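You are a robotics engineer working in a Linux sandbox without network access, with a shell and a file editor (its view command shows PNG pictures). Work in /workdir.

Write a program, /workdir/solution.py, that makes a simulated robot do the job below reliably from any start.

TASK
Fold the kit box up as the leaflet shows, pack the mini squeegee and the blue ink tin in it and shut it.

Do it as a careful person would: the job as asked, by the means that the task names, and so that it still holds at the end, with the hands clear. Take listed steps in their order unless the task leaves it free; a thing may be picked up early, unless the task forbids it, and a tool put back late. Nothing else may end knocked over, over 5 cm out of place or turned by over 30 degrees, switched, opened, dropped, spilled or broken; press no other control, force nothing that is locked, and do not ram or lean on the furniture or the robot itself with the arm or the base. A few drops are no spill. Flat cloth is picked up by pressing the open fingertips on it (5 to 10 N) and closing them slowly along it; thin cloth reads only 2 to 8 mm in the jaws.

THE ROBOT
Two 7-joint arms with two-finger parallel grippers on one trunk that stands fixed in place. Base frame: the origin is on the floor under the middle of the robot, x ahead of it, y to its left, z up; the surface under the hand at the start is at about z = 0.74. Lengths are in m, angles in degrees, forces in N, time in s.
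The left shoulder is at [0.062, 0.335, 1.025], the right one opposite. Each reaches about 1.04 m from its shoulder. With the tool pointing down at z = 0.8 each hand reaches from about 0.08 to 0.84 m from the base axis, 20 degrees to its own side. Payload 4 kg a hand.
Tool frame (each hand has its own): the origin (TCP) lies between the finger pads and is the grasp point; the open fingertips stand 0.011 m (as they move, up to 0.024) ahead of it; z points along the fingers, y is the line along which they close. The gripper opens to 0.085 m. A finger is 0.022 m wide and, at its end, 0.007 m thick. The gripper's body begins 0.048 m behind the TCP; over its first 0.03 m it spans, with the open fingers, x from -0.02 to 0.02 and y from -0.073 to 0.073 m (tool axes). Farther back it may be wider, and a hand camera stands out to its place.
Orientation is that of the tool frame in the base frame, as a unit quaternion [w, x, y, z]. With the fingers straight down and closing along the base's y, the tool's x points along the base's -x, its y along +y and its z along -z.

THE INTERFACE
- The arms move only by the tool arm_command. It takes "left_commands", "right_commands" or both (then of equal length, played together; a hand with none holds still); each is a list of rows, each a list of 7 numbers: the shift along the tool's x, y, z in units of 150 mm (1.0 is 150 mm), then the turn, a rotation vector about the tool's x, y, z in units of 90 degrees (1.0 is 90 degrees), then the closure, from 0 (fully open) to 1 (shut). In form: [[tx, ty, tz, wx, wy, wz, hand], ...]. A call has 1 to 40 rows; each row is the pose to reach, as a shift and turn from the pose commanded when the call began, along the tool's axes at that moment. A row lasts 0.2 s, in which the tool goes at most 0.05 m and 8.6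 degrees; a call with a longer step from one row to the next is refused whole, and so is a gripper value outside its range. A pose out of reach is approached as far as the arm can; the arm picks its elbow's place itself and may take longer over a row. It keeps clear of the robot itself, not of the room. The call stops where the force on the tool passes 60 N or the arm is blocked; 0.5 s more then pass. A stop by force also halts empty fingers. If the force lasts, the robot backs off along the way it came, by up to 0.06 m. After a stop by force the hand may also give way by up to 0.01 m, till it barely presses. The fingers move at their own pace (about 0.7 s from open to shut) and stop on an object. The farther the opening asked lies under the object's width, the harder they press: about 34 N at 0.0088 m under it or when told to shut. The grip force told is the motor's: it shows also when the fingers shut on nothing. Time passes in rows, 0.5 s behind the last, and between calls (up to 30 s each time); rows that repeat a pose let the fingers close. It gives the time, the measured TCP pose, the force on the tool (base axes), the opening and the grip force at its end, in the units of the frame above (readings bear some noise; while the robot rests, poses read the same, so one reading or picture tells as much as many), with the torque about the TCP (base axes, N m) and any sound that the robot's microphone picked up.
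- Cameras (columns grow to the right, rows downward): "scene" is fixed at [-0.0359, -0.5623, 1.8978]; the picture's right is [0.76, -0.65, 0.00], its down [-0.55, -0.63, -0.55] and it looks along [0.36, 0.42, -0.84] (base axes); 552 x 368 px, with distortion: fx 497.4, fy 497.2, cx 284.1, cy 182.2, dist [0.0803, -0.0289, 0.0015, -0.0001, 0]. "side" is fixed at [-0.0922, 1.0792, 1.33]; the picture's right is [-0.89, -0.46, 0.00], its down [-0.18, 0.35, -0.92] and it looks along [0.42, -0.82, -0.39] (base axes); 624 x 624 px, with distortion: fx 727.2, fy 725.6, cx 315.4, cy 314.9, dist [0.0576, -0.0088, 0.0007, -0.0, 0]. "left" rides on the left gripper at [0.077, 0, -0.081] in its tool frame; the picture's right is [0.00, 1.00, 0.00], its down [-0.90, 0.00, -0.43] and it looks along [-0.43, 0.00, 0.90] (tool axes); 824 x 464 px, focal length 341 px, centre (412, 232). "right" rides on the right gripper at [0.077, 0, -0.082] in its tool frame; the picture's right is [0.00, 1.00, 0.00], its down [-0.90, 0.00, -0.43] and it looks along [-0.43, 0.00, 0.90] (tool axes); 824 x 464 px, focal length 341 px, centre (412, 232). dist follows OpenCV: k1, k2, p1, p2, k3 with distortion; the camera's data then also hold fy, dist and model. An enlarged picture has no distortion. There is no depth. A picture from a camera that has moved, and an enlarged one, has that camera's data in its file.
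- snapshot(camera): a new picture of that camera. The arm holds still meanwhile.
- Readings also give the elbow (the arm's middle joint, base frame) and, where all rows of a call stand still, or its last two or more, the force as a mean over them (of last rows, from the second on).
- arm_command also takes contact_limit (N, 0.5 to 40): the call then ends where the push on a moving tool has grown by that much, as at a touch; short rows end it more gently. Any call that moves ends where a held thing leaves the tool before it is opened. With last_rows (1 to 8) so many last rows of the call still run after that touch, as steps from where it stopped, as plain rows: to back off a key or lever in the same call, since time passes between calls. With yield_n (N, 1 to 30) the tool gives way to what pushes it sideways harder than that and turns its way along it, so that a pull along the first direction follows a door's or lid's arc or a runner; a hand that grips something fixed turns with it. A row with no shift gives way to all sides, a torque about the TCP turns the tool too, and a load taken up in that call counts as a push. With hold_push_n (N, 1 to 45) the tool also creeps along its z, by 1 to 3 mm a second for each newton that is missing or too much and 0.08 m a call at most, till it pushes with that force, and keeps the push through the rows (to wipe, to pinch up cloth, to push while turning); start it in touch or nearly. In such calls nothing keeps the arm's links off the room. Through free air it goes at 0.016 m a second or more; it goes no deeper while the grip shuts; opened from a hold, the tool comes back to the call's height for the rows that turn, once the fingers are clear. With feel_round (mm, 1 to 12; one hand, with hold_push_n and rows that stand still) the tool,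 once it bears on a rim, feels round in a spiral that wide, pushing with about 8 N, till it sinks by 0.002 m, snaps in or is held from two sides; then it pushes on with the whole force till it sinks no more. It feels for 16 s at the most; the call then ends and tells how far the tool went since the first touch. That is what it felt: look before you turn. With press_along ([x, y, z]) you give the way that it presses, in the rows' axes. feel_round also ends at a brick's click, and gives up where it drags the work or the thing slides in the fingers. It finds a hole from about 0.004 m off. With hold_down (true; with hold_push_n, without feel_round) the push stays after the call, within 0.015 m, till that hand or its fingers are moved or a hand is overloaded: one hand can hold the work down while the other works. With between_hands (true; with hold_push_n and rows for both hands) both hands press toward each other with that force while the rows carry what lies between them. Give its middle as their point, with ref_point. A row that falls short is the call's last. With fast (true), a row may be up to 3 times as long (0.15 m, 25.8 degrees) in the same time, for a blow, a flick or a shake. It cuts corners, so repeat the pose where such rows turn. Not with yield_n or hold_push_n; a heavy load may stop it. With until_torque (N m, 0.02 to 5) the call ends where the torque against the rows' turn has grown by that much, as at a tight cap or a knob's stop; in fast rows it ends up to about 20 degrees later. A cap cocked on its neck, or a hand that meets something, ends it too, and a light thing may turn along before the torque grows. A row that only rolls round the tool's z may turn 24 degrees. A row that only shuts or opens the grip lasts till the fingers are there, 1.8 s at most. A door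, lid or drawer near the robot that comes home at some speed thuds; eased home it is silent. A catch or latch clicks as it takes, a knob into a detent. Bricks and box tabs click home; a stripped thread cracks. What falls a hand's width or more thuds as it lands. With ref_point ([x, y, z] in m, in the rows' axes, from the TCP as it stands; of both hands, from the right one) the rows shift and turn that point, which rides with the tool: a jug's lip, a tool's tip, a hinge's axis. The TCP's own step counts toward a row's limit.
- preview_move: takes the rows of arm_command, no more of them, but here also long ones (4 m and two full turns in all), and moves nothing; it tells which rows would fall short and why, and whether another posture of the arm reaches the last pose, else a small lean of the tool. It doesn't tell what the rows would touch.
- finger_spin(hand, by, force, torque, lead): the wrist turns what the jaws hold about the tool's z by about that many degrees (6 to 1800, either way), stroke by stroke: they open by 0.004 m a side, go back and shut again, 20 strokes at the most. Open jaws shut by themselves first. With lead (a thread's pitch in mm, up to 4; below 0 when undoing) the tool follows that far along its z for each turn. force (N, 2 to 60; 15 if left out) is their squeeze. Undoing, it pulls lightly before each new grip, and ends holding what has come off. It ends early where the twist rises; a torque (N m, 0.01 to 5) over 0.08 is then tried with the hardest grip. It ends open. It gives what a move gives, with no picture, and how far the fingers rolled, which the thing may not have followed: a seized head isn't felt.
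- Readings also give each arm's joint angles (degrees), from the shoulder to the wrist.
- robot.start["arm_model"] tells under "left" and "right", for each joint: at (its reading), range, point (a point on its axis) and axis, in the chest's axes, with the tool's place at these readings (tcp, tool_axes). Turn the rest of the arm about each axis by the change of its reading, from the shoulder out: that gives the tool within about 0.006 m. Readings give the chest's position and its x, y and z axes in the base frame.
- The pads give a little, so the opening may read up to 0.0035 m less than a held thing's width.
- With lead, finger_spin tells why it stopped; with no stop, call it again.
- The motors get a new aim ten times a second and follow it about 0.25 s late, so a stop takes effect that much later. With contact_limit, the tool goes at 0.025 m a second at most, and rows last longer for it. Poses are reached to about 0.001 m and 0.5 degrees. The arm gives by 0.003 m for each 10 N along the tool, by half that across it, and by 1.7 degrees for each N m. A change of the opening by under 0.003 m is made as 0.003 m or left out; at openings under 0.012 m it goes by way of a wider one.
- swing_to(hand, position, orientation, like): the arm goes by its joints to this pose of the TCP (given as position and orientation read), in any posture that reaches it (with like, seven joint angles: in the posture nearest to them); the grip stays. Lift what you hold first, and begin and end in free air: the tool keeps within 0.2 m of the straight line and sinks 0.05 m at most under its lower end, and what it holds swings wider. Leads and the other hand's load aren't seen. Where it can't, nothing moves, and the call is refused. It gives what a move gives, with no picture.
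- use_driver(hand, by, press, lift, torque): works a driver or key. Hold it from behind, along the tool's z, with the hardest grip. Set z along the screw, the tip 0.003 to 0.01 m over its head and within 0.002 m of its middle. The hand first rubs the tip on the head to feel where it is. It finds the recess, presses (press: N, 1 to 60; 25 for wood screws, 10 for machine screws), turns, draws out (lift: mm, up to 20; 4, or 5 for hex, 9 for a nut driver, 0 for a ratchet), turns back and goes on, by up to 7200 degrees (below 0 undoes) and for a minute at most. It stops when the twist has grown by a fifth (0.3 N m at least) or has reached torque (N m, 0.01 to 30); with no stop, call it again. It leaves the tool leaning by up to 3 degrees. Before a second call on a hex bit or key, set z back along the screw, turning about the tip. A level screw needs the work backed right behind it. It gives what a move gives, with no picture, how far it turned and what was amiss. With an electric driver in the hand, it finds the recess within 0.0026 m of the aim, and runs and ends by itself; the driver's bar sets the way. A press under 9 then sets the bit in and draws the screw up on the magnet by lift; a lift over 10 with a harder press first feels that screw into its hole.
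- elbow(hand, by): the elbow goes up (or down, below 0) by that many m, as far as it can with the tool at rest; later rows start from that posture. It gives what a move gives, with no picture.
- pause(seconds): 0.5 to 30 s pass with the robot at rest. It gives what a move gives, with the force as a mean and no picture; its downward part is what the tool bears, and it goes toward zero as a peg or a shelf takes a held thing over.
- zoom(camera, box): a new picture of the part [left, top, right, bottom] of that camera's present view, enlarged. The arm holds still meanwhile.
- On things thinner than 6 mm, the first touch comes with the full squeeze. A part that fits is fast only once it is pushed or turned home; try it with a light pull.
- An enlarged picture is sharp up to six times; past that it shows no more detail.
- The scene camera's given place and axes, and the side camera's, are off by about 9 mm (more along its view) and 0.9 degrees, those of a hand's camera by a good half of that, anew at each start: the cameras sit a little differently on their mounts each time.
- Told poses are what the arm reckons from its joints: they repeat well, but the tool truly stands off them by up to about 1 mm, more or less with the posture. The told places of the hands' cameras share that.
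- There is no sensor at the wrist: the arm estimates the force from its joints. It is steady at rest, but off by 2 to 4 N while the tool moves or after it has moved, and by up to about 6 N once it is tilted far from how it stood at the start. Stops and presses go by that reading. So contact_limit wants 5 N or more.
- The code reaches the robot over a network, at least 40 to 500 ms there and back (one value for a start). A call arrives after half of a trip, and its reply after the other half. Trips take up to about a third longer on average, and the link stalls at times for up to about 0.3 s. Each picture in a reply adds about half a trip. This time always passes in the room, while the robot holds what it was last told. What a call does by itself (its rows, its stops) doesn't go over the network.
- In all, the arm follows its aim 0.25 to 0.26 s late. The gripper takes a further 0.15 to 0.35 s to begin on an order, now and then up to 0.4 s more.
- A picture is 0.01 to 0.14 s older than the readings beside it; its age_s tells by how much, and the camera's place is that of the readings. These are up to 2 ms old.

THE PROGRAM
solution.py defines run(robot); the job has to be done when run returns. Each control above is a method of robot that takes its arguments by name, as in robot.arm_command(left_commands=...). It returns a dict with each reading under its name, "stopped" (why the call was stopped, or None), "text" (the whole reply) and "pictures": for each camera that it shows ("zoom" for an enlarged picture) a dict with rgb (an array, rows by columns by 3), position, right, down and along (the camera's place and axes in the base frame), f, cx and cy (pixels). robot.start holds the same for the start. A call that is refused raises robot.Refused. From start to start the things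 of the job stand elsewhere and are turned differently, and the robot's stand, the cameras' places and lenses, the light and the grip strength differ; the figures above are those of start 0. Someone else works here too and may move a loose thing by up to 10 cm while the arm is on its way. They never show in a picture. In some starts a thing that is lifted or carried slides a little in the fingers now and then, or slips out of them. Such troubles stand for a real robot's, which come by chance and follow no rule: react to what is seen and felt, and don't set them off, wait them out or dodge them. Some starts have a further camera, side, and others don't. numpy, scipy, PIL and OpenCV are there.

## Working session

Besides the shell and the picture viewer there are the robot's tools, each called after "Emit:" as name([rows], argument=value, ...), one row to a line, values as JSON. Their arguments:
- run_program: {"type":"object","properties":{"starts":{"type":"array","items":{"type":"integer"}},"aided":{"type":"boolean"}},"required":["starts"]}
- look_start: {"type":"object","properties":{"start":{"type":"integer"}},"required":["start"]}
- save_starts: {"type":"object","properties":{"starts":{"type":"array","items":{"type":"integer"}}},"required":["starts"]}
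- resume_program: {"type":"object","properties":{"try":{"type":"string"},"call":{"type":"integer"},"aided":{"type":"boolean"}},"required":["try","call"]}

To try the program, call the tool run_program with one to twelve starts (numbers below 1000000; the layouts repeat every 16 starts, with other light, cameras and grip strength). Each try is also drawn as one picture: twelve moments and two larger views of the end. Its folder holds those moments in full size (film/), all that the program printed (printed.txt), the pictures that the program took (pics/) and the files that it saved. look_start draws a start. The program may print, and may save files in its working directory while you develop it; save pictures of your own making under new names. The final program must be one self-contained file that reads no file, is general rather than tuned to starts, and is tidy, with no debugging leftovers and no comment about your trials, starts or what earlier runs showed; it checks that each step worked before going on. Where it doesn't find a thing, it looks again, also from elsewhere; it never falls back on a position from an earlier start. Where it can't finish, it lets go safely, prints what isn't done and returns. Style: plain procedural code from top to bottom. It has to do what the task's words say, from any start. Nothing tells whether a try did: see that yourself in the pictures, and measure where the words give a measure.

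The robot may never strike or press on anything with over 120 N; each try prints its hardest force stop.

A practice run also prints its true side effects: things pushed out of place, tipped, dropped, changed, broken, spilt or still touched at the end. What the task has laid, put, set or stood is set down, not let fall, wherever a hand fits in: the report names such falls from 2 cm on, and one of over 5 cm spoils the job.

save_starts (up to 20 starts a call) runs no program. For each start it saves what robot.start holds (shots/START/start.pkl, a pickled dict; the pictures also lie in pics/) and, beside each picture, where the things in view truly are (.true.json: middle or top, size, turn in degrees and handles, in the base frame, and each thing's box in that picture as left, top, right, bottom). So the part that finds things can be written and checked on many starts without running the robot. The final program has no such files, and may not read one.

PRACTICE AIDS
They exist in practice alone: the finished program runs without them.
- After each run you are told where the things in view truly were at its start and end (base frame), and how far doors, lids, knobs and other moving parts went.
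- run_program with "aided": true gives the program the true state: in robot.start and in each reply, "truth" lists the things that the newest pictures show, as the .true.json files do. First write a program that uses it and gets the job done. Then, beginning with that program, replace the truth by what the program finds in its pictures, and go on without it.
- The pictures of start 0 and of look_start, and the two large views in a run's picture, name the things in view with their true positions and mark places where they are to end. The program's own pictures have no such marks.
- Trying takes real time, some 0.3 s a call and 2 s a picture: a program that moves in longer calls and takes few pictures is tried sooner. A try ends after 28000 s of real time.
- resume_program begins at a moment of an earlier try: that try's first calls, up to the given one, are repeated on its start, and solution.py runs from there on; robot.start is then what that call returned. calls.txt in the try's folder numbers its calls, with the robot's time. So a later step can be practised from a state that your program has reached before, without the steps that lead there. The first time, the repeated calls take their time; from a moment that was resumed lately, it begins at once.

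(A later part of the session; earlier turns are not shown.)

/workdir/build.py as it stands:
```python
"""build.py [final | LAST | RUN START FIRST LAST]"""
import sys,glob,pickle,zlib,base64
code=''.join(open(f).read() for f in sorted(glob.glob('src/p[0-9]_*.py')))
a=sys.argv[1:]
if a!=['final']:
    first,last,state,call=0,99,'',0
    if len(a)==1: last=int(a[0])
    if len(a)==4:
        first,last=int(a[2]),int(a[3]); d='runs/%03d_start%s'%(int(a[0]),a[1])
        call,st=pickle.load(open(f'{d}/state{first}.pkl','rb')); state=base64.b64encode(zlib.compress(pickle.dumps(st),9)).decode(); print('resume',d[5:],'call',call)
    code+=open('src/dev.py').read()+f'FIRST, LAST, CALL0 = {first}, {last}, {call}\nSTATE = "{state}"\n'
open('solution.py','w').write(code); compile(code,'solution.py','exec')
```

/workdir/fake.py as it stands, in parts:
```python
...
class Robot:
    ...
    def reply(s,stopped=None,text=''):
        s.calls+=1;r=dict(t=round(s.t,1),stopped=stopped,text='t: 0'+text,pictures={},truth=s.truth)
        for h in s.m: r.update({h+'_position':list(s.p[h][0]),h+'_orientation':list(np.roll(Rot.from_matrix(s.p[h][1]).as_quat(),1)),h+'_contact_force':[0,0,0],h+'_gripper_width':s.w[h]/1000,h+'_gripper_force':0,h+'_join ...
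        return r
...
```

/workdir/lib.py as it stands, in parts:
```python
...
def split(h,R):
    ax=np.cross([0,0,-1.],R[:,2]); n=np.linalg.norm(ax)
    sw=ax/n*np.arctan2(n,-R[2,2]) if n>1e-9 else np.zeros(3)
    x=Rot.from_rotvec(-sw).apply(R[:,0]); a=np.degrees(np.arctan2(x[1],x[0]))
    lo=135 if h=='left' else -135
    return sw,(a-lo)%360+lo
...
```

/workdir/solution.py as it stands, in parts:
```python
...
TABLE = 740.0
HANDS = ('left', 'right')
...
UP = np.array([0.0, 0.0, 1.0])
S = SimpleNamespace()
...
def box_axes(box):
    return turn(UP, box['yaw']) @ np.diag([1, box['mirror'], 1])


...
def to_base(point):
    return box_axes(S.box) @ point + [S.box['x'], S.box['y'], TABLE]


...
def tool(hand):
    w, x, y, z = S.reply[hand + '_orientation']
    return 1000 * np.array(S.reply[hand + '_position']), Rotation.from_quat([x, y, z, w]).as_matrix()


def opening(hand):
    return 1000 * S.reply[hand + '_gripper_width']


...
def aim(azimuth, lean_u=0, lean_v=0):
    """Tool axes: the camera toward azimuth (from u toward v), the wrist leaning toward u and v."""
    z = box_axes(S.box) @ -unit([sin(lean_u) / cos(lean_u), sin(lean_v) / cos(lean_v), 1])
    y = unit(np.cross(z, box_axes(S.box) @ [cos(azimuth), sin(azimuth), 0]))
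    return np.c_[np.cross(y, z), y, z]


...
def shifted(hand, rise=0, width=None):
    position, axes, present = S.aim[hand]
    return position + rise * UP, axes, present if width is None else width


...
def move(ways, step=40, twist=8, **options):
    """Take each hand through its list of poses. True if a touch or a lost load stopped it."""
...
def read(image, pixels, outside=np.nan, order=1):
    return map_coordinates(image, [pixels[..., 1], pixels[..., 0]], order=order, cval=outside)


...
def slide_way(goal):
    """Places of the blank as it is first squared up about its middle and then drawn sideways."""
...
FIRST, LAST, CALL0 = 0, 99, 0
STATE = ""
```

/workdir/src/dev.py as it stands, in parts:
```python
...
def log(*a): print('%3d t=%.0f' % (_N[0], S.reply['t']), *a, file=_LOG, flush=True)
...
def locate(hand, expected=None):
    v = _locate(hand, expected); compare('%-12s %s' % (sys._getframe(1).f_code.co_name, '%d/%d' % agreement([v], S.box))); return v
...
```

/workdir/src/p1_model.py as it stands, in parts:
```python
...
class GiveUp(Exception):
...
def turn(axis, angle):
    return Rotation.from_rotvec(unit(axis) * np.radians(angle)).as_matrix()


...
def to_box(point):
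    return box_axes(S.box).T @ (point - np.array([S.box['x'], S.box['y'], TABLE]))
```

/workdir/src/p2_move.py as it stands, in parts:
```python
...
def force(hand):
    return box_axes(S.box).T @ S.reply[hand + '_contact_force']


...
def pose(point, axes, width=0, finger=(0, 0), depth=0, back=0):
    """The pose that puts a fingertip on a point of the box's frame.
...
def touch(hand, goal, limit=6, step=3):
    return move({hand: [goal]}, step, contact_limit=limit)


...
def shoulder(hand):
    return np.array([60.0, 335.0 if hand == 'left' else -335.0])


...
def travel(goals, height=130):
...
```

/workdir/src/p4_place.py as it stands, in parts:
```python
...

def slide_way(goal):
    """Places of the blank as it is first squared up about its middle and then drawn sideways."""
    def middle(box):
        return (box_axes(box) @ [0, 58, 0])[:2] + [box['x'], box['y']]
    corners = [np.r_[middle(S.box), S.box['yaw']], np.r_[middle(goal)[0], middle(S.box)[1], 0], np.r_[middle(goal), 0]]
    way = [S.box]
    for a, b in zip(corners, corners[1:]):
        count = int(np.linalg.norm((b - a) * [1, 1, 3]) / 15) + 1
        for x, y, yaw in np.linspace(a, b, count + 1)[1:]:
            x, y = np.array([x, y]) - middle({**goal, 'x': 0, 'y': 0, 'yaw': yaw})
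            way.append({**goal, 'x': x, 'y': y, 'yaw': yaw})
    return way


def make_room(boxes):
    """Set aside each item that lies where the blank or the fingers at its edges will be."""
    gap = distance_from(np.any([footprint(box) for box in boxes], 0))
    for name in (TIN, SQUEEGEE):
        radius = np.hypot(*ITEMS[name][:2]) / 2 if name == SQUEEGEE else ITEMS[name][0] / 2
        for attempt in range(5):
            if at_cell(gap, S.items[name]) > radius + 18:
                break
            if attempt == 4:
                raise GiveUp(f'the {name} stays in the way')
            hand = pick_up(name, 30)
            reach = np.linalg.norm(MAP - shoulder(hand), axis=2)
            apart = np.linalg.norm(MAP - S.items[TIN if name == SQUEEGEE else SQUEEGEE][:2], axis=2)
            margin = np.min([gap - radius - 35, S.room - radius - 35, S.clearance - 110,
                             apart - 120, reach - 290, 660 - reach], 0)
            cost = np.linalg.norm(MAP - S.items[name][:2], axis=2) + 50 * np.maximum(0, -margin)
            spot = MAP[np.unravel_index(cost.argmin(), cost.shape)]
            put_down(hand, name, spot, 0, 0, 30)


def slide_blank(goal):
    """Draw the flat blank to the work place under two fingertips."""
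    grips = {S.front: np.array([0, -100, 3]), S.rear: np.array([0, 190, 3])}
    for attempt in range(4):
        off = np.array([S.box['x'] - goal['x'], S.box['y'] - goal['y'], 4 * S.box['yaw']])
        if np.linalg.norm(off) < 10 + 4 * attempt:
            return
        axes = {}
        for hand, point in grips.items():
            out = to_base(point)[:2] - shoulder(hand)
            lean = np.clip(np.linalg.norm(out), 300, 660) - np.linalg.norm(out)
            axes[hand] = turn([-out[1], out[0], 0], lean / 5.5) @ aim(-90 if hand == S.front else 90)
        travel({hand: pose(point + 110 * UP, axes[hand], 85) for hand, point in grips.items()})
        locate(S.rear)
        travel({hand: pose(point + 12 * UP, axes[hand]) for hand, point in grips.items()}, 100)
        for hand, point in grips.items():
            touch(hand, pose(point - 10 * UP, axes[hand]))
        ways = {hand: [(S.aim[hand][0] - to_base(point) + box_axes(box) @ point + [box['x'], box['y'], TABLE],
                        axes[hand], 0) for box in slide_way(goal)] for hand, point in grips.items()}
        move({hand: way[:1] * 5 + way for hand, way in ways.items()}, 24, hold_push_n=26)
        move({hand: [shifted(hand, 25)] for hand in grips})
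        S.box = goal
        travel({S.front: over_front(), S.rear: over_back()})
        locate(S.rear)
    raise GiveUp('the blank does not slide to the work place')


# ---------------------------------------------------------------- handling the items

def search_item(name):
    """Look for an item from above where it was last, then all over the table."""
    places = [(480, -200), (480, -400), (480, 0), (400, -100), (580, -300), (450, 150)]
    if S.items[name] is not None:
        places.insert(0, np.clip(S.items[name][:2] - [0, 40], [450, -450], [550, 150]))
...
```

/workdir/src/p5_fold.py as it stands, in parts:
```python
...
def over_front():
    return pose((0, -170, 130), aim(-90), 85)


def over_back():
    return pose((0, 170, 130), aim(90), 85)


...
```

View /workdir/runs/032_start4/film.png

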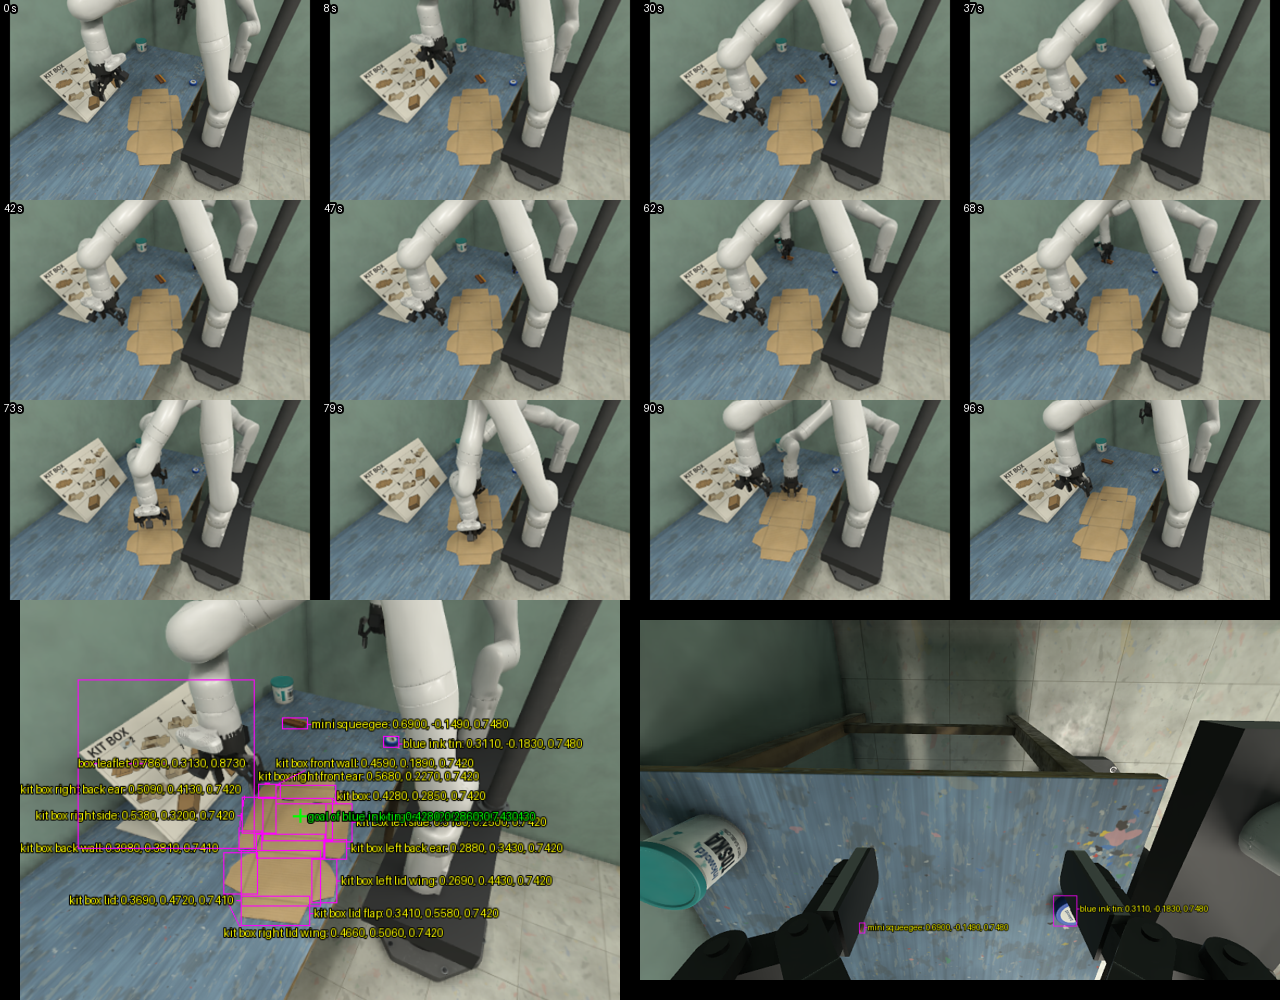

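```bash
cd /workdir && cat > exp.py <<'E'
"""exp.py FILE : solution.py = sources + dev + the experiment in FILE (defines go())"""
import sys,glob
code=''.join(open(f).read() for f in sorted(glob.glob('src/p[0-9]_*.py')))+open('src/dev.py').read()
code+='FIRST, LAST, CALL0, STATE = 0, 99, 0, ""\n'+open(sys.argv[1]).read()+'''
def _go():
    for h in HANDS: S.aim[h] = (*tool(h), 0 if opening(h) < 3 else opening(h))
    go()
STEPS = (('experiment', _go),)
def clear_hands(): pass
'''
open('solution.py','w').write(code); compile(code,'s','exec')
E
cat > tmp/e1.py <<'E'
def go():
    S.box=dict(x=390.5,y=287.2,yaw=28.1,mirror=1); S.front,S.rear='right','left'
    goal={**S.box,'x':470,'y':0,'yaw':0}
    grips = {S.front: np.array([0, -100, 3]), S.rear: np.array([0, 190, 3])}
    axes={h:S.aim[h][1] for h in HANDS}
    a0=dict(S.aim)
    move({h:[S.aim[h]]*5 for h in HANDS},hold_push_n=26)
    print([l for l in S.reply['text'].split('\n') if 'force' in l or 'push' in l])
    S.aim=a0; S.aim={h:(tool(h)[0],axes[h],0) for h in HANDS}
    depth={h:0 for h in HANDS}
    base={hand: [(a0[hand][0] - to_base(point) + box_axes(box) @ point + [box['x'], box['y'], TABLE], axes[hand], 0) for box in slide_way(goal)] for hand, point in grips.items()}
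    move({h:[(base[h][0][0]-9*UP,axes[h],0)]*3 for h in HANDS})
    for k in range(1,len(base['left']),2):
        move({h:[(p-9*UP,a,w) for p,a,w in base[h][k:k+2]] for h in HANDS},6)
    move({h:[shifted(h,25)] for h in HANDS})
E
python3 exp.py tmp/e1.py
```

```text
(no output)
```

Emit:
resume_program(try="032_start4", call=42, aided=true)

```text
start 4: the program ran to its end; ended at 86 s after 3 calls; force stops 1, the hardest at 62 N; side effects: kit front is still touched; kit lid is still touched; picture: runs/033_start4/film.png
truly, at the start (base frame, m): kit box middle [0.39, 0.287, 0.741], turned 28.0 degrees; mini squeegee middle [0.497, 0.011, 0.748], turned 145.0 degrees; kit box inside top [0.389, 0.288, 0.743], turned 28.0 degrees; blue ink tin middle [0.28, -0.041, 0.748], turned 1.0 degrees; kit box right back ear middle [0.447, 0.427, 0.741], turned to 0.0 degrees (shut 90.0, open 0.0); kit box right lid wing middle [0.388, 0.512, 0.741], turned to 0.0 degrees (shut 90.0, open 0.0); kit box right side middle [0.492, 0.341, 0.741], turned to -0.0 degrees (shut 90.0, open 0.0); kit box back wall middle [0.343, 0.376, 0.741], turned to -0.0 degrees (shut 90.0, open 0.0); kit box lid middle [0.298, 0.46, 0.741], turned to -0.0 degrees (shut 90.0, open 0.0); kit box lid flap middle [0.256, 0.54, 0.741], turned to 0.0 degrees (shut 90.0, open 0.0); kit box right front ear middle [0.538, 0.255, 0.741], turned to -0.0 degrees (shut 90.0, open 0.0); lid middle [0.83, -0.3, 0.821], turned -85.0 degrees; kit box left lid wing middle [0.205, 0.414, 0.741], turned to 0.0 degrees (shut 90.0, open 0.0); kit box left back ear middle [0.243, 0.319, 0.741], turned to 0.0 degrees (shut 90.0, open 0.0); kit box front wall middle [0.437, 0.198, 0.741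], turned to -0.0 degrees (shut 90.0, open 0.0); box leaflet middle [0.786, 0.313, 0.873], turned -84.0 degrees
truly, at the end (base frame, m): kit box middle [0.396, 0.288, 0.742], turned 28.0 degrees; mini squeegee middle [0.69, -0.149, 0.748], turned 180.0 degrees; kit box inside top [0.395, 0.289, 0.743], turned 28.0 degrees; blue ink tin middle [0.311, -0.183, 0.748], turned -59.0 degrees; kit box front wall middle [0.443, 0.198, 0.741], turned to 0.0 degrees (shut 90.0, open 0.0); kit box lid middle [0.305, 0.462, 0.741], turned to 0.1 degrees (shut 90.0, open 0.0); kit box wall top middle [0.458, 0.17, 0.742], turned to 0.8 degrees (shut 90.0, open 0.0); kit box inner wall middle [0.472, 0.141, 0.742], turned to -0.0 degrees (shut 90.0, open 0.0); kit box back wall middle [0.349, 0.377, 0.742], turned to -0.2 degrees (shut 90.0, open 0.0); kit box lid flap middle [0.263, 0.542, 0.742], turned to 0.1 degrees (shut 90.0, open 0.0); kit box right lid wing middle [0.395, 0.513, 0.742], turned to 0.3 degrees (shut 90.0, open 0.0); kit box left lid wing middle [0.211, 0.417, 0.742], turned to 0.4 degrees (shut 90.0, open 0.0); kit box left front ear middle [0.339, 0.148, 0.742], turned to 0.1 degrees (shut 90.0, open 0.0); kit box right front ear middle [0.543, 0.255, 0.742], turned to 0.1 degrees (shut 90.0, open 0.0); kit box right back ear middle [0.453, 0.428, 0.742], turned to -0.0 degrees (shut 90.0, open 0.0); kit box left back ear middle [0.248, 0.321, 0.742], turned to -0.0 degrees (shut 90.0, open 0.0)
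truly, parts that move: kit box right back ear turns from 90 (shut) to 0 (open) degrees: 0 at the start, 0 to 0 on the way, -0 at the end; kit box right lid wing turns from 90 (shut) to 0 (open) degrees: 0 at the start, 0 to 0.3 on the way, 0.3 at the end; kit box right side turns from 90 (shut) to 0 (open) degrees: -0 at the start, -0 to -0 on the way, -0 at the end; kit box back wall turns from 90 (shut) to 0 (open) degrees: -0 at the start, -0.2 to -0 on the way, -0.2 at the end; kit box lid turns from 90 (shut) to 0 (open) degrees: -0 at the start, -0 to 0.1 on the way, 0.1 at the end; kit box lid flap turns from 90 (shut) to 0 (open) degrees: 0 at the start, 0 to 0.1 on the way, 0.1 at the end; kit box right front ear turns from 90 (shut) to 0 (open) degrees: -0 at the start, -0 to 0.1 on the way, 0.1 at the end; kit box left lid wing turns from 90 (shut) to 0 (open) degrees: 0 at the start, 0 to 0.4 on the way, 0.4 at the end
['left_contact_force: [-0.8, -2.0, 26.6]', 'left_mean force: [-0.86, -1.97, 22.13]', 'left_gripper_force: 33.7', 'right_contact_force: [-6.2, -10.5, 26.8]', 'right_mean force: [-4.27, -7.45, 18.63]', 'right_gripper_force: 33.9']
Stopped: stopped in row 6 (left hand): the force on the tool passed its limit at 62 N (the readings are from after the stop); the commanded pose is now the measured one. Not done: experiment.
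```

```bash
cd /workdir && cat runs/033_start4/moves.txt | cut -c1-200; grep -n "slide_blank\|drag" runs/02[89]*/moves.txt runs/030*/moves.txt 2>/dev/null | tail -12 | cut -c1-200; tail -5 runs/030*/printed.txt | cut -c1-300
```

```text
1 82.8 _go:1225 left [  2.1 190.3  26.2] [-1.6 -1.4 26.6] 0.0 [-13  33  19 134 -29  22 -60] 
1 82.8 _go:1225 right [ -1.4 -99.1  25.9] [-10.4  -6.3  26.8] 0.0 [  45   65  -26   55   26   65 -130] 
2 84.2 _go:1225 left [  2.  190.3  26. ] [-3.3 -0.2 45.8] 0.0 [-14  33  19 134 -29  21 -60] 
2 84.2 _go:1225 right [ -1.5 -99.2  25.8] [-14.9  -8.8  38.1] 0.0 [  45   65  -26   55   26   65 -130] 
3 86.0 _go:1225 left [  8.3 188.7  26.5] [-0.8 -0.   6.7] 0.0 [-10  35  22 131 -27  27 -63] stopped in row 6 (left hand): the force on the too
3 86.0 _go:1225 right [   3.4 -101.8   26.3] [-0.7 -0.9  2.6] 0.0 [  44   64  -26   56   26   64 -129] stopped in row 6 (left hand): the force on the too
runs/029_start3/moves.txt:69:69 130.4 touch:232 slide_blank:621 prepare:1086 go:1181 left [ -1.4 190.4  26.9] [ 0.5 -0.7  0.4] 0.0 [ 32  40  19 113 -23  31 -80] stopped in row 7 (left hand): the force
runs/029_start3/moves.txt:70:70 132.9 slide_blank:624 prepare:1086 go:1181 left [-31.4 186.4  26.9] [4.8 2.9 7.3] 0.0 [ 34  38  18 119 -24  26 -80] 
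runs/029_start3/moves.txt:71:70 132.9 slide_blank:624 prepare:1086 go:1181 right [   0.9 -100.1   26.4] [-1.4  2.2 11. ] 0.0 [-105  -77  -92  109  -78   84  -64] 
runs/029_start3/moves.txt:72:71 133.9 slide_blank:625 prepare:1086 go:1181 left [-36.  184.2  47. ] [ 0.6  0.8 -2.1] 0.0 [ 36  35  20 118 -23  30 -82] 
runs/029_start3/moves.txt:73:71 133.9 slide_blank:625 prepare:1086 go:1181 right [   1.7 -103.2   47.2] [ 1.6 -0.5 -1.9] 0.0 [-105  -75  -90  108  -76   85  -64] 
runs/029_start3/moves.txt:74:72 136.1 travel:274 slide_blank:627 prepare:1086 go:1181 left [ -0.3 169.9 138.9] [ 1.3  0.6 -0.8] 85.3 [ 45  25  28 112 -16  47 -98] 
runs/029_start3/moves.txt:75:72 136.1 travel:274 slide_blank:627 prepare:1086 go:1181 right [  -0.6 -169.8  139.8] [ 0.7 -2.  -0.9] 85.3 [-110  -63  -83  110  -62   87  -50] 
runs/029_start6/moves.txt:18:25 38.0 travel:274 slide_blank:617 prepare:1086 go:1181 left [-137.2  -21.1  273.1] [-1.1  0.9 -0.5] 85.1 [  41   68  138  115  -44  118 -175] 
runs/029_start6/moves.txt:19:25 38.0 travel:274 slide_blank:617 prepare:1086 go:1181 right [ 35.5 352.5 154.1] [-0.3  0.6  0. ] 84.7 [ 66  17   8 118  -3  45 -71] 
runs/029_start6/moves.txt:20:27 39.8 travel:274 slide_blank:619 prepare:1086 go:1181 left [-138.3  -21.3  272.1] [-0.9  0.3  0.2] 0.0 [  41   68  138  115  -44  118 -175] 
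runs/029_start6/moves.txt:21:27 39.8 travel:274 slide_blank:619 prepare:1086 go:1181 right [ 33.4 342.1 151.6] [-0.9 -0.1  0.5] 0.0 [ 67  18  10 117  -4  45 -78] 
runs/029_start6/moves.txt:22:28 40.8 touch:232 slide_blank:621 prepare:1086 go:1181 left [-139.1  -22.   270.9] [ 0.4  1.5 -0.8] 0.0 [  41   68  138  115  -44  117 -176] 
14 6 0 0 -90 moved [ 2. 38.  0.] [-6.8  3.8 33.9] [ 0.7 14.8 30.1]
5 6 70 0 0 moved [ 1. 25.  0.] [-1.8 -0.3 10.3] [ 0.4 -3.6  7.6]
5 6 0 30 -90 moved [ 2. 35.  0.] [-1.8  0.8 11.4] [ 0.2  7.7 10.1]
5 6 0 30 0 moved [-1. 30.  0.] [ 1.   0.2 11.2] [ 0.7 -5.7  9.7]
5 6 60 -35 0 moved [ 0. 19.  0.] [-0.6 -1.8  6.1] [-0.6  1.6  4.5]
```

```bash
cd /workdir && cat > tmp/e1.py <<'E'
def go():
    S.box=dict(x=390.5,y=287.2,yaw=28.1,mirror=1); S.front,S.rear='right','left'
    goal={**S.box,'x':470,'y':0,'yaw':0}
    grips = {S.front: np.array([0, -100, 3]), S.rear: np.array([0, 190, 3])}
    axes={h:S.aim[h][1] for h in HANDS}
    depth={h:4 for h in HANDS}
    base={hand: [S.aim[hand][0] - to_base(point) + box_axes(box) @ point + [box['x'], box['y'], TABLE] for box in slide_way(goal)] for hand, point in grips.items()}
    for k in [0]+list(range(0,len(base['left']),2)):
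        move({h:[(p-depth[h]*UP,axes[h],0) for p in base[h][k:k+2 if k else 1]] for h in HANDS},8)
        for h in HANDS: depth[h]+=np.clip((24-force(h)[2])/5,-3,2.5)
        log(depth)
    move({h:[shifted(h,25)] for h in HANDS})
E
python3 exp.py tmp/e1.py
```

```text
(no output)
```

Emit:
resume_program(try="032_start4", call=42, aided=true)

```text
start 4: the program ran to its end; ended at 107 s after 17 calls; force stops 0; side effects: none; picture: runs/034_start4/film.png
truly, at the start (base frame, m): kit box middle [0.39, 0.287, 0.741], turned 28.0 degrees; mini squeegee middle [0.497, 0.011, 0.748], turned 145.0 degrees; kit box inside top [0.389, 0.288, 0.743], turned 28.0 degrees; blue ink tin middle [0.28, -0.041, 0.748], turned 1.0 degrees; kit box right back ear middle [0.447, 0.427, 0.741], turned to 0.0 degrees (shut 90.0, open 0.0); kit box right lid wing middle [0.388, 0.512, 0.741], turned to 0.0 degrees (shut 90.0, open 0.0); kit box right side middle [0.492, 0.341, 0.741], turned to -0.0 degrees (shut 90.0, open 0.0); kit box back wall middle [0.343, 0.376, 0.741], turned to -0.0 degrees (shut 90.0, open 0.0); kit box lid middle [0.298, 0.46, 0.741], turned to -0.0 degrees (shut 90.0, open 0.0); kit box lid flap middle [0.256, 0.54, 0.741], turned to 0.0 degrees (shut 90.0, open 0.0); kit box right front ear middle [0.538, 0.255, 0.741], turned to -0.0 degrees (shut 90.0, open 0.0); lid middle [0.83, -0.3, 0.821], turned -85.0 degrees; kit box left lid wing middle [0.205, 0.414, 0.741], turned to 0.0 degrees (shut 90.0, open 0.0); kit box left back ear middle [0.243, 0.319, 0.741], turned to 0.0 degrees (shut 90.0, open 0.0); kit box front wall middle [0.437, 0.198, 0.741], turned to -0.0 degrees (shut 90.0, open 0.0); box leaflet middle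 [0.786, 0.313, 0.873], turned -84.0 degrees
truly, at the end (base frame, m): kit box middle [0.451, 0.035, 0.742], turned 12.0 degrees; mini squeegee middle [0.69, -0.149, 0.748], turned 180.0 degrees; kit box inside top [0.45, 0.037, 0.743], turned 12.0 degrees; blue ink tin middle [0.311, -0.183, 0.748], turned -59.0 degrees; kit box wall top middle [0.479, -0.095, 0.742], turned to 0.0 degrees (shut 90.0, open 0.0); kit box inner wall middle [0.486, -0.126, 0.742], turned to 0.1 degrees (shut 90.0, open 0.0); kit box front wall middle [0.472, -0.063, 0.741], turned to 0.0 degrees (shut 90.0, open 0.0); kit box back wall middle [0.429, 0.134, 0.742], turned to -0.0 degrees (shut 90.0, open 0.0); kit box right lid wing middle [0.509, 0.253, 0.742], turned to 0.7 degrees (shut 90.0, open 0.0); kit box lid middle [0.408, 0.227, 0.742], turned to 0.0 degrees (shut 90.0, open 0.0); kit box right back ear middle [0.542, 0.156, 0.742], turned to 0.1 degrees (shut 90.0, open 0.0); kit box left front ear middle [0.359, -0.085, 0.742], turned to 0.1 degrees (shut 90.0, open 0.0); kit box right front ear middle [0.584, -0.035, 0.742], turned to 0.1 degrees (shut 90.0, open 0.0); kit box lid flap middle [0.389, 0.316, 0.742], turned to 0.6 degrees (shut 90.0, open 0.0); kit box right side middle [0.564, 0.06, 0.742], turned to 0.1 degrees (shut 90.0, open 0.0); kit box left lid wing middle [0.306, 0.208, 0.742], turned to 0.4 degrees (shut 90.0, open 0.0)
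truly, parts that move: kit box right back ear turns from 90 (shut) to 0 (open) degrees: 0 at the start, 0 to 0.1 on the way, 0.1 at the end; kit box right lid wing turns from 90 (shut) to 0 (open) degrees: 0 at the start, 0 to 0.7 on the way, 0.7 at the end; kit box right side turns from 90 (shut) to 0 (open) degrees: -0 at the start, -0 to 0.1 on the way, 0.1 at the end; kit box back wall turns from 90 (shut) to 0 (open) degrees: -0 at the start, -0.2 to -0 on the way, -0 at the end; kit box lid turns from 90 (shut) to 0 (open) degrees: -0 at the start, -0 to 0.2 on the way, 0 at the end; kit box lid flap turns from 90 (shut) to 0 (open) degrees: 0 at the start, 0 to 0.6 on the way, 0.6 at the end; kit box right front ear turns from 90 (shut) to 0 (open) degrees: -0 at the start, -0 to 0.1 on the way, 0.1 at the end; kit box left lid wing turns from 90 (shut) to 0 (open) degrees: 0 at the start, 0 to 0.4 on the way, 0.4 at the end
The box is folded, packed and shut.
```

```bash
cd /workdir && cat runs/034_start4/moves.txt | cut -c1-130 | awk '{print}' | sort -k4,4 -s; cat runs/034_start4/log.txt | cut -c1-100 | sed 's/np.float64//g'
```

```text
1 82.1 _go:1222 left [  1.9 190.2  26.6] [-1.6 -1.7  9.5] 0.0 [-13  33  20 134 -28  22 -61] 
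2 83.0 _go:1222 left [  1.7 190.3  26.5] [-2.3 -1.5 16. ] 0.0 [-13  33  20 134 -28  22 -60] 
3 85.3 _go:1222 left [ 43.4 175.8  26.3] [-8.7  4.5 22.9] 0.0 [ -9  36  22 126 -27  29 -65] 
4 87.2 _go:1222 left [ 75.9 163.6  26.3] [-10.2   3.3  22.1] 0.0 [ -7  38  24 120 -26  34 -68] 
5 89.1 _go:1222 left [107.8 150.   26.4] [-11.2   1.7  22.7] 0.0 [ -5  41  24 113 -26  38 -71] 
6 91.0 _go:1222 left [139.7 135.5  26.5] [-9.7  3.9 20.3] 0.0 [ -4  43  25 107 -26  42 -74] 
7 92.7 _go:1222 left [155.7 118.2  26.3] [ 1.5 11.  18.3] 0.0 [ -2  44  25 104 -26  42 -76] 
8 94.2 _go:1222 left [143.7  89.9  26.3] [ 3.6  7.2 21.2] 0.0 [  2  44  25 106 -27  41 -79] 
9 95.7 _go:1222 left [129.6  63.5  26.4] [ 3.5  7.  20. ] 0.0 [  6  43  25 107 -28  41 -82] 
10 97.2 _go:1222 left [116.8  38.2  26.2] [ 4.1  9.2 24.1] 0.0 [ 10  43  25 108 -28  40 -85] 
11 98.8 _go:1222 left [102.9  11.2  26.3] [ 3.7  7.6 23.7] 0.0 [ 14  43  25 108 -29  40 -88] 
12 100.3 _go:1222 left [ 88.8 -15.   26.4] [ 3.8  6.3 22.5] 0.0 [ 17  43  25 109 -30  40 -91] 
13 101.8 _go:1222 left [ 74.4 -41.5  26.3] [ 4.4  8.  24. ] 0.0 [ 21  43  25 108 -30  40 -95] 
14 103.3 _go:1222 left [ 60.5 -67.2  26.1] [ 5.   8.  24.2] 0.0 [ 25  43  26 108 -31  41 -98] 
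15 104.8 _go:1222 left [ 47.  -92.1  26. ] [ 6.6  8.7 24.8] 0.0 [  29   43   26  107  -31   41 -102] 
16 106.3 _go:1222 left [  32.3 -119.1   26.3] [ 5.8  8.  24.8] 0.0 [  32   44   26  105  -31   42 -106] 
17 107.2 _go:1222 left [  26.  -122.5   39.9] [ 0.5 -2.7 -0.6] 0.0 [  33   42   26  105  -30   44 -107] 
1 82.1 _go:1222 right [ -1.3 -99.1  26.3] [-1.4 -1.3  4.9] 0.0 [  44   65  -26   55   26   65 -130] 
2 83.0 _go:1222 right [ -1.3 -99.1  26.2] [-2.6 -1.8  7.8] 0.0 [  44   65  -26   55   26   65 -130] 
3 85.3 _go:1222 right [   6.5 -111.5   26.2] [ 1.  -1.2 10.3] 0.0 [  43   65  -26   56   26   64 -129] 
4 87.2 _go:1222 right [   9.9 -117.3   26.1] [ 0.7  1.8 12.7] 0.0 [  43   65  -26   56   26   64 -128] 
5 89.1 _go:1222 right [  14.7 -122.    26. ] [-0.   0.4 14.7] 0.0 [  42   65  -26   55   26   64 -128] 
6 91.0 _go:1222 right [  19.1 -124.7   26. ] [-1.2  2.  17.6] 0.0 [  42   65  -26   54   26   64 -127] 
7 92.7 _go:1222 right [  16.3 -136.9   26.1] [ 3.1  5.5 18.2] 0.0 [  40   64  -26   58   26   62 -127] 
8 94.2 _go:1222 right [   4.2 -160.6   26. ] [ 5.8  7.5 17.9] 0.0 [  38   61  -26   64   26   58 -126] 
9 95.7 _go:1222 right [  -9.  -186.2   25.9] [ 4.9  7.3 20.8] 0.0 [  35   59  -26   71   28   55 -127] 
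10 97.2 _go:1222 right [ -21.5 -211.    25.9] [ 5.1  9.2 23.3] 0.0 [  32   56  -26   76   28   52 -126] 
11 98.8 _go:1222 right [ -34.8 -237.1   26. ] [ 5.5  9.5 24.6] 0.0 [  29   54  -26   81   28   48 -125] 
12 100.3 _go:1222 right [ -48.3 -263.1   26. ] [ 5.3  9.5 26.1] 0.0 [  26   53  -27   86   29   46 -125] 
13 101.8 _go:1222 right [ -61.7 -289.4   26. ] [ 5.2 10.8 26. ] 0.0 [  23   51  -26   90   29   44 -123] 
14 103.3 _go:1222 right [ -75.4 -315.3   26.1] [ 6.1 10.2 25.8] 0.0 [  20   49  -26   94   30   41 -122] 
15 104.8 _go:1222 right [ -88.7 -342.1   26.2] [ 5.6  9.9 27.3] 0.0 [  16   48  -27   98   31   40 -120] 
16 106.3 _go:1222 right [-102.9 -369.    26.4] [ 4.6  9.8 28.2] 0.0 [  13   47  -26  101   31   38 -118] 
17 107.2 _go:1222 right [-113.2 -378.    32.8] [ 0.4 -0.9 -0.4] 0.0 [  12   46  -26  101   30   40 -117] 
  1 t=82 {'left': (6.5), 'right': (6.5)}
  2 t=83 {'left': (8.1), 'right': (9.0)}
  3 t=85 {'left': (8.32), 'right': (11.5)}
  4 t=87 {'left': (8.7), 'right': (13.76)}
  5 t=89 {'left': (8.959999999999999), 'right': (15.62)}
  6 t=91 {'left': (9.7), 'right': (16.9)}
  7 t=93 {'left': (10.84), 'right': (18.06)}
  8 t=94 {'left': (11.4), 'right': (19.279999999999998)}
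  9 t=96 {'left': (12.200000000000001), 'right': (19.919999999999998)}
 10 t=97 {'left': (12.180000000000001), 'right': (20.06)}
 11 t=99 {'left': (12.240000000000002), 'right': (19.939999999999998)}
 12 t=100 {'left': (12.540000000000003), 'right': (19.519999999999996)}
 13 t=102 {'left': (12.540000000000003), 'right': (19.119999999999997)}
 14 t=103 {'left': (12.500000000000004), 'right': (18.759999999999998)}
 15 t=105 {'left': (12.340000000000003), 'right': (18.099999999999998)}
 16 t=106 {'left': (12.180000000000003), 'right': (17.259999999999998)}
 17 t=107 END clicks 0
```

```bash
cd /workdir && python3 - <<'E'
p='src/p4_place.py'; s=open(p).read()
a=s.index('def slide_way('); b=s.index('def make_room(')
s=s[:a]+'''def slide_way(goal):
    """Places of the blank as it turns about its middle on its way to the goal."""
    def middle(box):
        return (box_axes(box) @ [0, 58, 0])[:2] + [box['x'], box['y']]
    a, b = [np.r_[middle(box), box['yaw']] for box in (S.box, goal)]
    way = []
    for x, y, yaw in np.linspace(a, b, int(np.linalg.norm((b - a) * [1, 1, 4]) / 30) + 2):
        x, y = np.array([x, y]) - middle({**goal, 'x': 0, 'y': 0, 'yaw': yaw})
        way.append({**goal, 'x': x, 'y': y, 'yaw': yaw})
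    return way


'''+s[b:]
a=s.index('def slide_blank('); b=s.index('# ---------------------------------------------------------------- handling')
s=s[:a]+'''def slide_blank(goal):
    """Draw the flat blank to the work place under two fingertips that keep an even push."""
    for attempt in range(6):
        off = np.array([S.box['x'] - goal['x'], S.box['y'] - goal['y'], 3 * S.box['yaw']])
        if np.linalg.norm(off) < 10 + 3 * attempt:
            return
        slip = to_box(np.array([goal['x'], goal['y'], TABLE]))[1] / 4
        grips = {S.front: np.array([0, -165 - min(slip, 0), 3]), S.rear: np.array([0, 285 - max(slip, 0), 3])}
        axes = {}
        for hand, point in grips.items():
            out = to_base(point)[:2] - shoulder(hand)
            lean = np.clip(np.linalg.norm(out), 300, 660) - np.linalg.norm(out)
            axes[hand] = turn([-out[1], out[0], 0], lean / 5.5) @ aim(-90 if hand == S.front else 90)
        travel({hand: pose(point + 110 * UP, axes[hand], 85) for hand, point in grips.items()})
        locate(S.rear)
        travel({hand: pose(point + 12 * UP, axes[hand]) for hand, point in grips.items()}, 100)
        offsets = {}
        for hand, point in grips.items():
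            touch(hand, pose(point - 10 * UP, axes[hand]))
            offsets[hand] = S.aim[hand][0] - to_base(point) - 5 * UP
        for box in [S.box] * 2 + slide_way(goal):
            move({hand: [(offsets[hand] + box_axes(box) @ point + [box['x'], box['y'], TABLE], axes[hand], 0)]
                  for hand, point in grips.items()}, 8)
            for hand in grips:
                offsets[hand][2] -= np.clip((23 - force(hand)[2]) / 3.5, -4, 4)
        move({hand: [(tool(hand)[0] + 20 * UP, axes[hand], 0)] for hand in grips})
        S.box = goal
        travel({S.front: over_front(), S.rear: over_back()})
        locate(S.rear)
    raise GiveUp('the blank does not slide to the work place')


'''+s[b:]
open(p,'w').write(s)
E
python3 build.py 99
```

```text
(no output)
```

Emit:
run_program(starts=[4,6], aided=true)

```text
start 4: the program ran to its end; ended at 627 s after 267 calls; force stops 0; side effects: none; picture: runs/035_start4/film.png
truly, at the start (base frame, m): kit box middle [0.39, 0.287, 0.741], turned 28.0 degrees; mini squeegee middle [0.497, 0.011, 0.748], turned 145.0 degrees; kit box inside top [0.389, 0.288, 0.743], turned 28.0 degrees; blue ink tin middle [0.28, -0.041, 0.748], turned 1.0 degrees; kit box right back ear middle [0.447, 0.427, 0.741], turned to 0.0 degrees (shut 90.0, open 0.0); kit box right lid wing middle [0.388, 0.512, 0.741], turned to 0.0 degrees (shut 90.0, open 0.0); kit box right side middle [0.492, 0.341, 0.741], turned to -0.0 degrees (shut 90.0, open 0.0); kit box back wall middle [0.343, 0.376, 0.741], turned to -0.0 degrees (shut 90.0, open 0.0); kit box lid middle [0.298, 0.46, 0.741], turned to -0.0 degrees (shut 90.0, open 0.0); kit box lid flap middle [0.256, 0.54, 0.741], turned to 0.0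 degrees (shut 90.0, open 0.0); kit box right front ear middle [0.538, 0.255, 0.741], turned to -0.0 degrees (shut 90.0, open 0.0); lid middle [0.83, -0.3, 0.821], turned -85.0 degrees; kit box left lid wing middle [0.205, 0.414, 0.741], turned to 0.0 degrees (shut 90.0, open 0.0); kit box left back ear middle [0.243, 0.319, 0.741], turned to 0.0 degrees (shut 90.0, open 0.0); kit box front wall middle [0.437, 0.198, 0.741], turned to -0.0 degrees (shut 90.0, open 0.0); box leaflet middle [0.786, 0.313, 0.873], turned -84.0 degrees
truly, at the end (base frame, m): kit box middle [0.495, 0.014, 0.741], turned 1.0 degrees; mini squeegee middle [0.751, -0.07, 0.748], turned -179.0 degrees; kit box inside top [0.495, 0.016, 0.743], turned 1.0 degrees; blue ink tin middle [0.311, -0.183, 0.748], turned -59.0 degrees; kit box lid flap middle [0.489, 0.29, 0.762], turned to 57.7 degrees (shut 90.0, open 0.0); kit box left lid wing middle [0.411, 0.212, 0.763], turned to 98.0 degrees (shut 90.0, open 0.0); kit box right lid wing middle [0.568, 0.215, 0.763], turned to 100.5 degrees (shut 90.0, open 0.0); kit box lid middle [0.49, 0.21, 0.742], turned to -0.0 degrees (shut 90.0, open 0.0); box leaflet middle [0.786, 0.313, 0.873], turned -84.0 degrees; kit box back wall middle [0.492, 0.115, 0.742], turned to 0.0 degrees (shut 90.0, open 0.0); lid middle [0.83, -0.3, 0.821], turned -85.0 degrees; kit box left back ear middle [0.436, 0.083, 0.771], turned to 86.6 degrees (shut 90.0, open 0.0); kit box right back ear middle [0.55, 0.085, 0.771], turned to 87.0 degrees (shut 90.0, open 0.0); kit box wall top middle [0.496, -0.054, 0.799], turned to 93.4 degrees (shut 90.0, open 0.0); empty teal ink tub middle [0.83, -0.3, 0.781], turned -85.0 degrees; kit box front wall middle [0.496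, -0.058, 0.771], turned to 89.5 degrees (shut 90.0, open 0.0)
truly, parts that move: kit box right back ear turns from 90 (shut) to 0 (open) degrees: 0 at the start, -71.7 to 147.2 on the way, 87 at the end; kit box right lid wing turns from 90 (shut) to 0 (open) degrees: 0 at the start, 0 to 167.8 on the way, 100.5 at the end; kit box right side turns from 90 (shut) to 0 (open) degrees: -0 at the start, -0 to 159 on the way, 90 at the end; kit box back wall turns from 90 (shut) to 0 (open) degrees: -0 at the start, -1.4 to 5.1 on the way, 0 at the end; kit box lid turns from 90 (shut) to 0 (open) degrees: -0 at the start, -0.5 to 3.2 on the way, -0 at the end; kit box lid flap turns from 90 (shut) to 0 (open) degrees: 0 at the start, 0 to 103.4 on the way, 57.7 at the end; kit box right front ear turns from 90 (shut) to 0 (open) degrees: -0 at the start, -71.8 to 148.6 on the way, 89.6 at the end; kit box left lid wing turns from 90 (shut) to 0 (open) degrees: 0 at the start, 0 to 163.9 on the way, 98 at the end
Stopped: a pose stays out of reach. Not done: packing the squeegee and the tin; shutting the lid.

start 6: the program ran to its end; ended at 95 s after 64 calls; force stops 0; side effects: none; picture: runs/035_start6/film.png
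truly, at the start (base frame, m): kit box middle [0.435, 0.26, 0.741], turned 140.0 degrees; mini squeegee middle [0.245, -0.172, 0.748], turned -110.0 degrees; kit box inside top [0.434, 0.259, 0.743], turned 140.0 degrees; blue ink tin middle [0.381, -0.071, 0.748], turned 98.0 degrees; kit box inner wall middle [0.541, 0.387, 0.741], turned to -0.0 degrees (shut 90.0, open 0.0); kit box right front ear middle [0.409, 0.409, 0.741], turned to -0.0 degrees (shut 90.0, open 0.0); kit box wall top middle [0.521, 0.362, 0.741], turned to -0.0 degrees (shut 90.0, open 0.0); kit box front wall middle [0.5, 0.338, 0.741], turned to -0.0 degrees (shut 90.0, open 0.0); kit box right side middle [0.346, 0.335, 0.741], turned to -0.0 degrees (shut 90.0, open 0.0); kit box left lid wing middle [0.386, 0.041, 0.741], turned to 0.0 degrees (shut 90.0, open 0.0); kit box left front ear middle [0.586, 0.261, 0.741], turned to -0.0 degrees (shut 90.0, open 0.0); kit box left back ear middle [0.46, 0.111, 0.741], turned to 0.0 degrees (shut 90.0, open 0.0); kit box left side middle [0.523, 0.186, 0.741], turned to -0.0 degrees (shut 90.0, open 0.0); kit box right back ear middle [0.284, 0.26, 0.741], turned to 0.0 degrees (shut 90.0, open 0.0); box leaflet middle [0.744, 0.209, 0.873], turned -90.0 degrees; kit box back wall middle [0.37, 0.183, 0.741], turned to -0.0 degrees (shut 90.0, open 0.0)
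truly, at the end (base frame, m): kit box middle [0.435, 0.26, 0.741], turned 140.0 degrees; mini squeegee middle [0.254, -0.244, 0.748], turned -47.0 degrees; kit box inside top [0.434, 0.259, 0.743], turned 140.0 degrees; blue ink tin middle [0.638, -0.156, 0.748], turned 53.0 degrees; kit box lid flap middle [0.25, 0.041, 0.741], turned to -0.0 degrees (shut 90.0, open 0.0); lid middle [0.78, -0.4, 0.821], turned -85.0 degrees; empty teal ink tub middle [0.78, -0.4, 0.781], turned -85.0 degrees; kit box left lid wing middle [0.386, 0.041, 0.741], turned to 0.0 degrees (shut 90.0, open 0.0); kit box left back ear middle [0.46, 0.111, 0.741], turned to 0.0 degrees (shut 90.0, open 0.0); kit box lid middle [0.308, 0.11, 0.741], turned to 0.0 degrees (shut 90.0, open 0.0); box leaflet middle [0.744, 0.209, 0.873], turned -90.0 degrees; kit box left side middle [0.523, 0.186, 0.741], turned to -0.0 degrees (shut 90.0, open 0.0); kit box right lid wing middle [0.227, 0.175, 0.741], turned to 0.0 degrees (shut 90.0, open 0.0); kit box left front ear middle [0.586, 0.261, 0.741], turned to -0.0 degrees (shut 90.0, open 0.0); kit box back wall middle [0.37, 0.183, 0.741], turned to -0.0 degrees (shut 90.0, open 0.0)
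truly, parts that move: kit box inner wall turns from 90 (shut) to 0 (open) degrees: -0 at the start, -0 to -0 on the way, -0 at the end; kit box right front ear turns from 90 (shut) to 0 (open) degrees: -0 at the start, -0 to -0 on the way, -0 at the end; kit box wall top turns from 90 (shut) to 0 (open) degrees: -0 at the start, -0 to -0 on the way, -0 at the end; kit box front wall turns from 90 (shut) to 0 (open) degrees: -0 at the start, -0 to -0 on the way, -0 at the end; kit box right side turns from 90 (shut) to 0 (open) degrees: -0 at the start, -0 to -0 on the way, -0 at the end; kit box left lid wing turns from 90 (shut) to 0 (open) degrees: 0 at the start, 0 to 0 on the way, 0 at the end; kit box left front ear turns from 90 (shut) to 0 (open) degrees: -0 at the start, -0 to -0 on the way, -0 at the end; kit box left back ear turns from 90 (shut) to 0 (open) degrees: 0 at the start, 0 to 0 on the way, 0 at the end
Stopped: a pose stays out of reach. Not done: finding the things and making room; raising the sides; folding the ears in; locking the front wall; raising the wings; raising the flap; packing the squeegee and the tin; shutting the lid.
The hands could not be taken fully away: a pose stays out of reach.
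```

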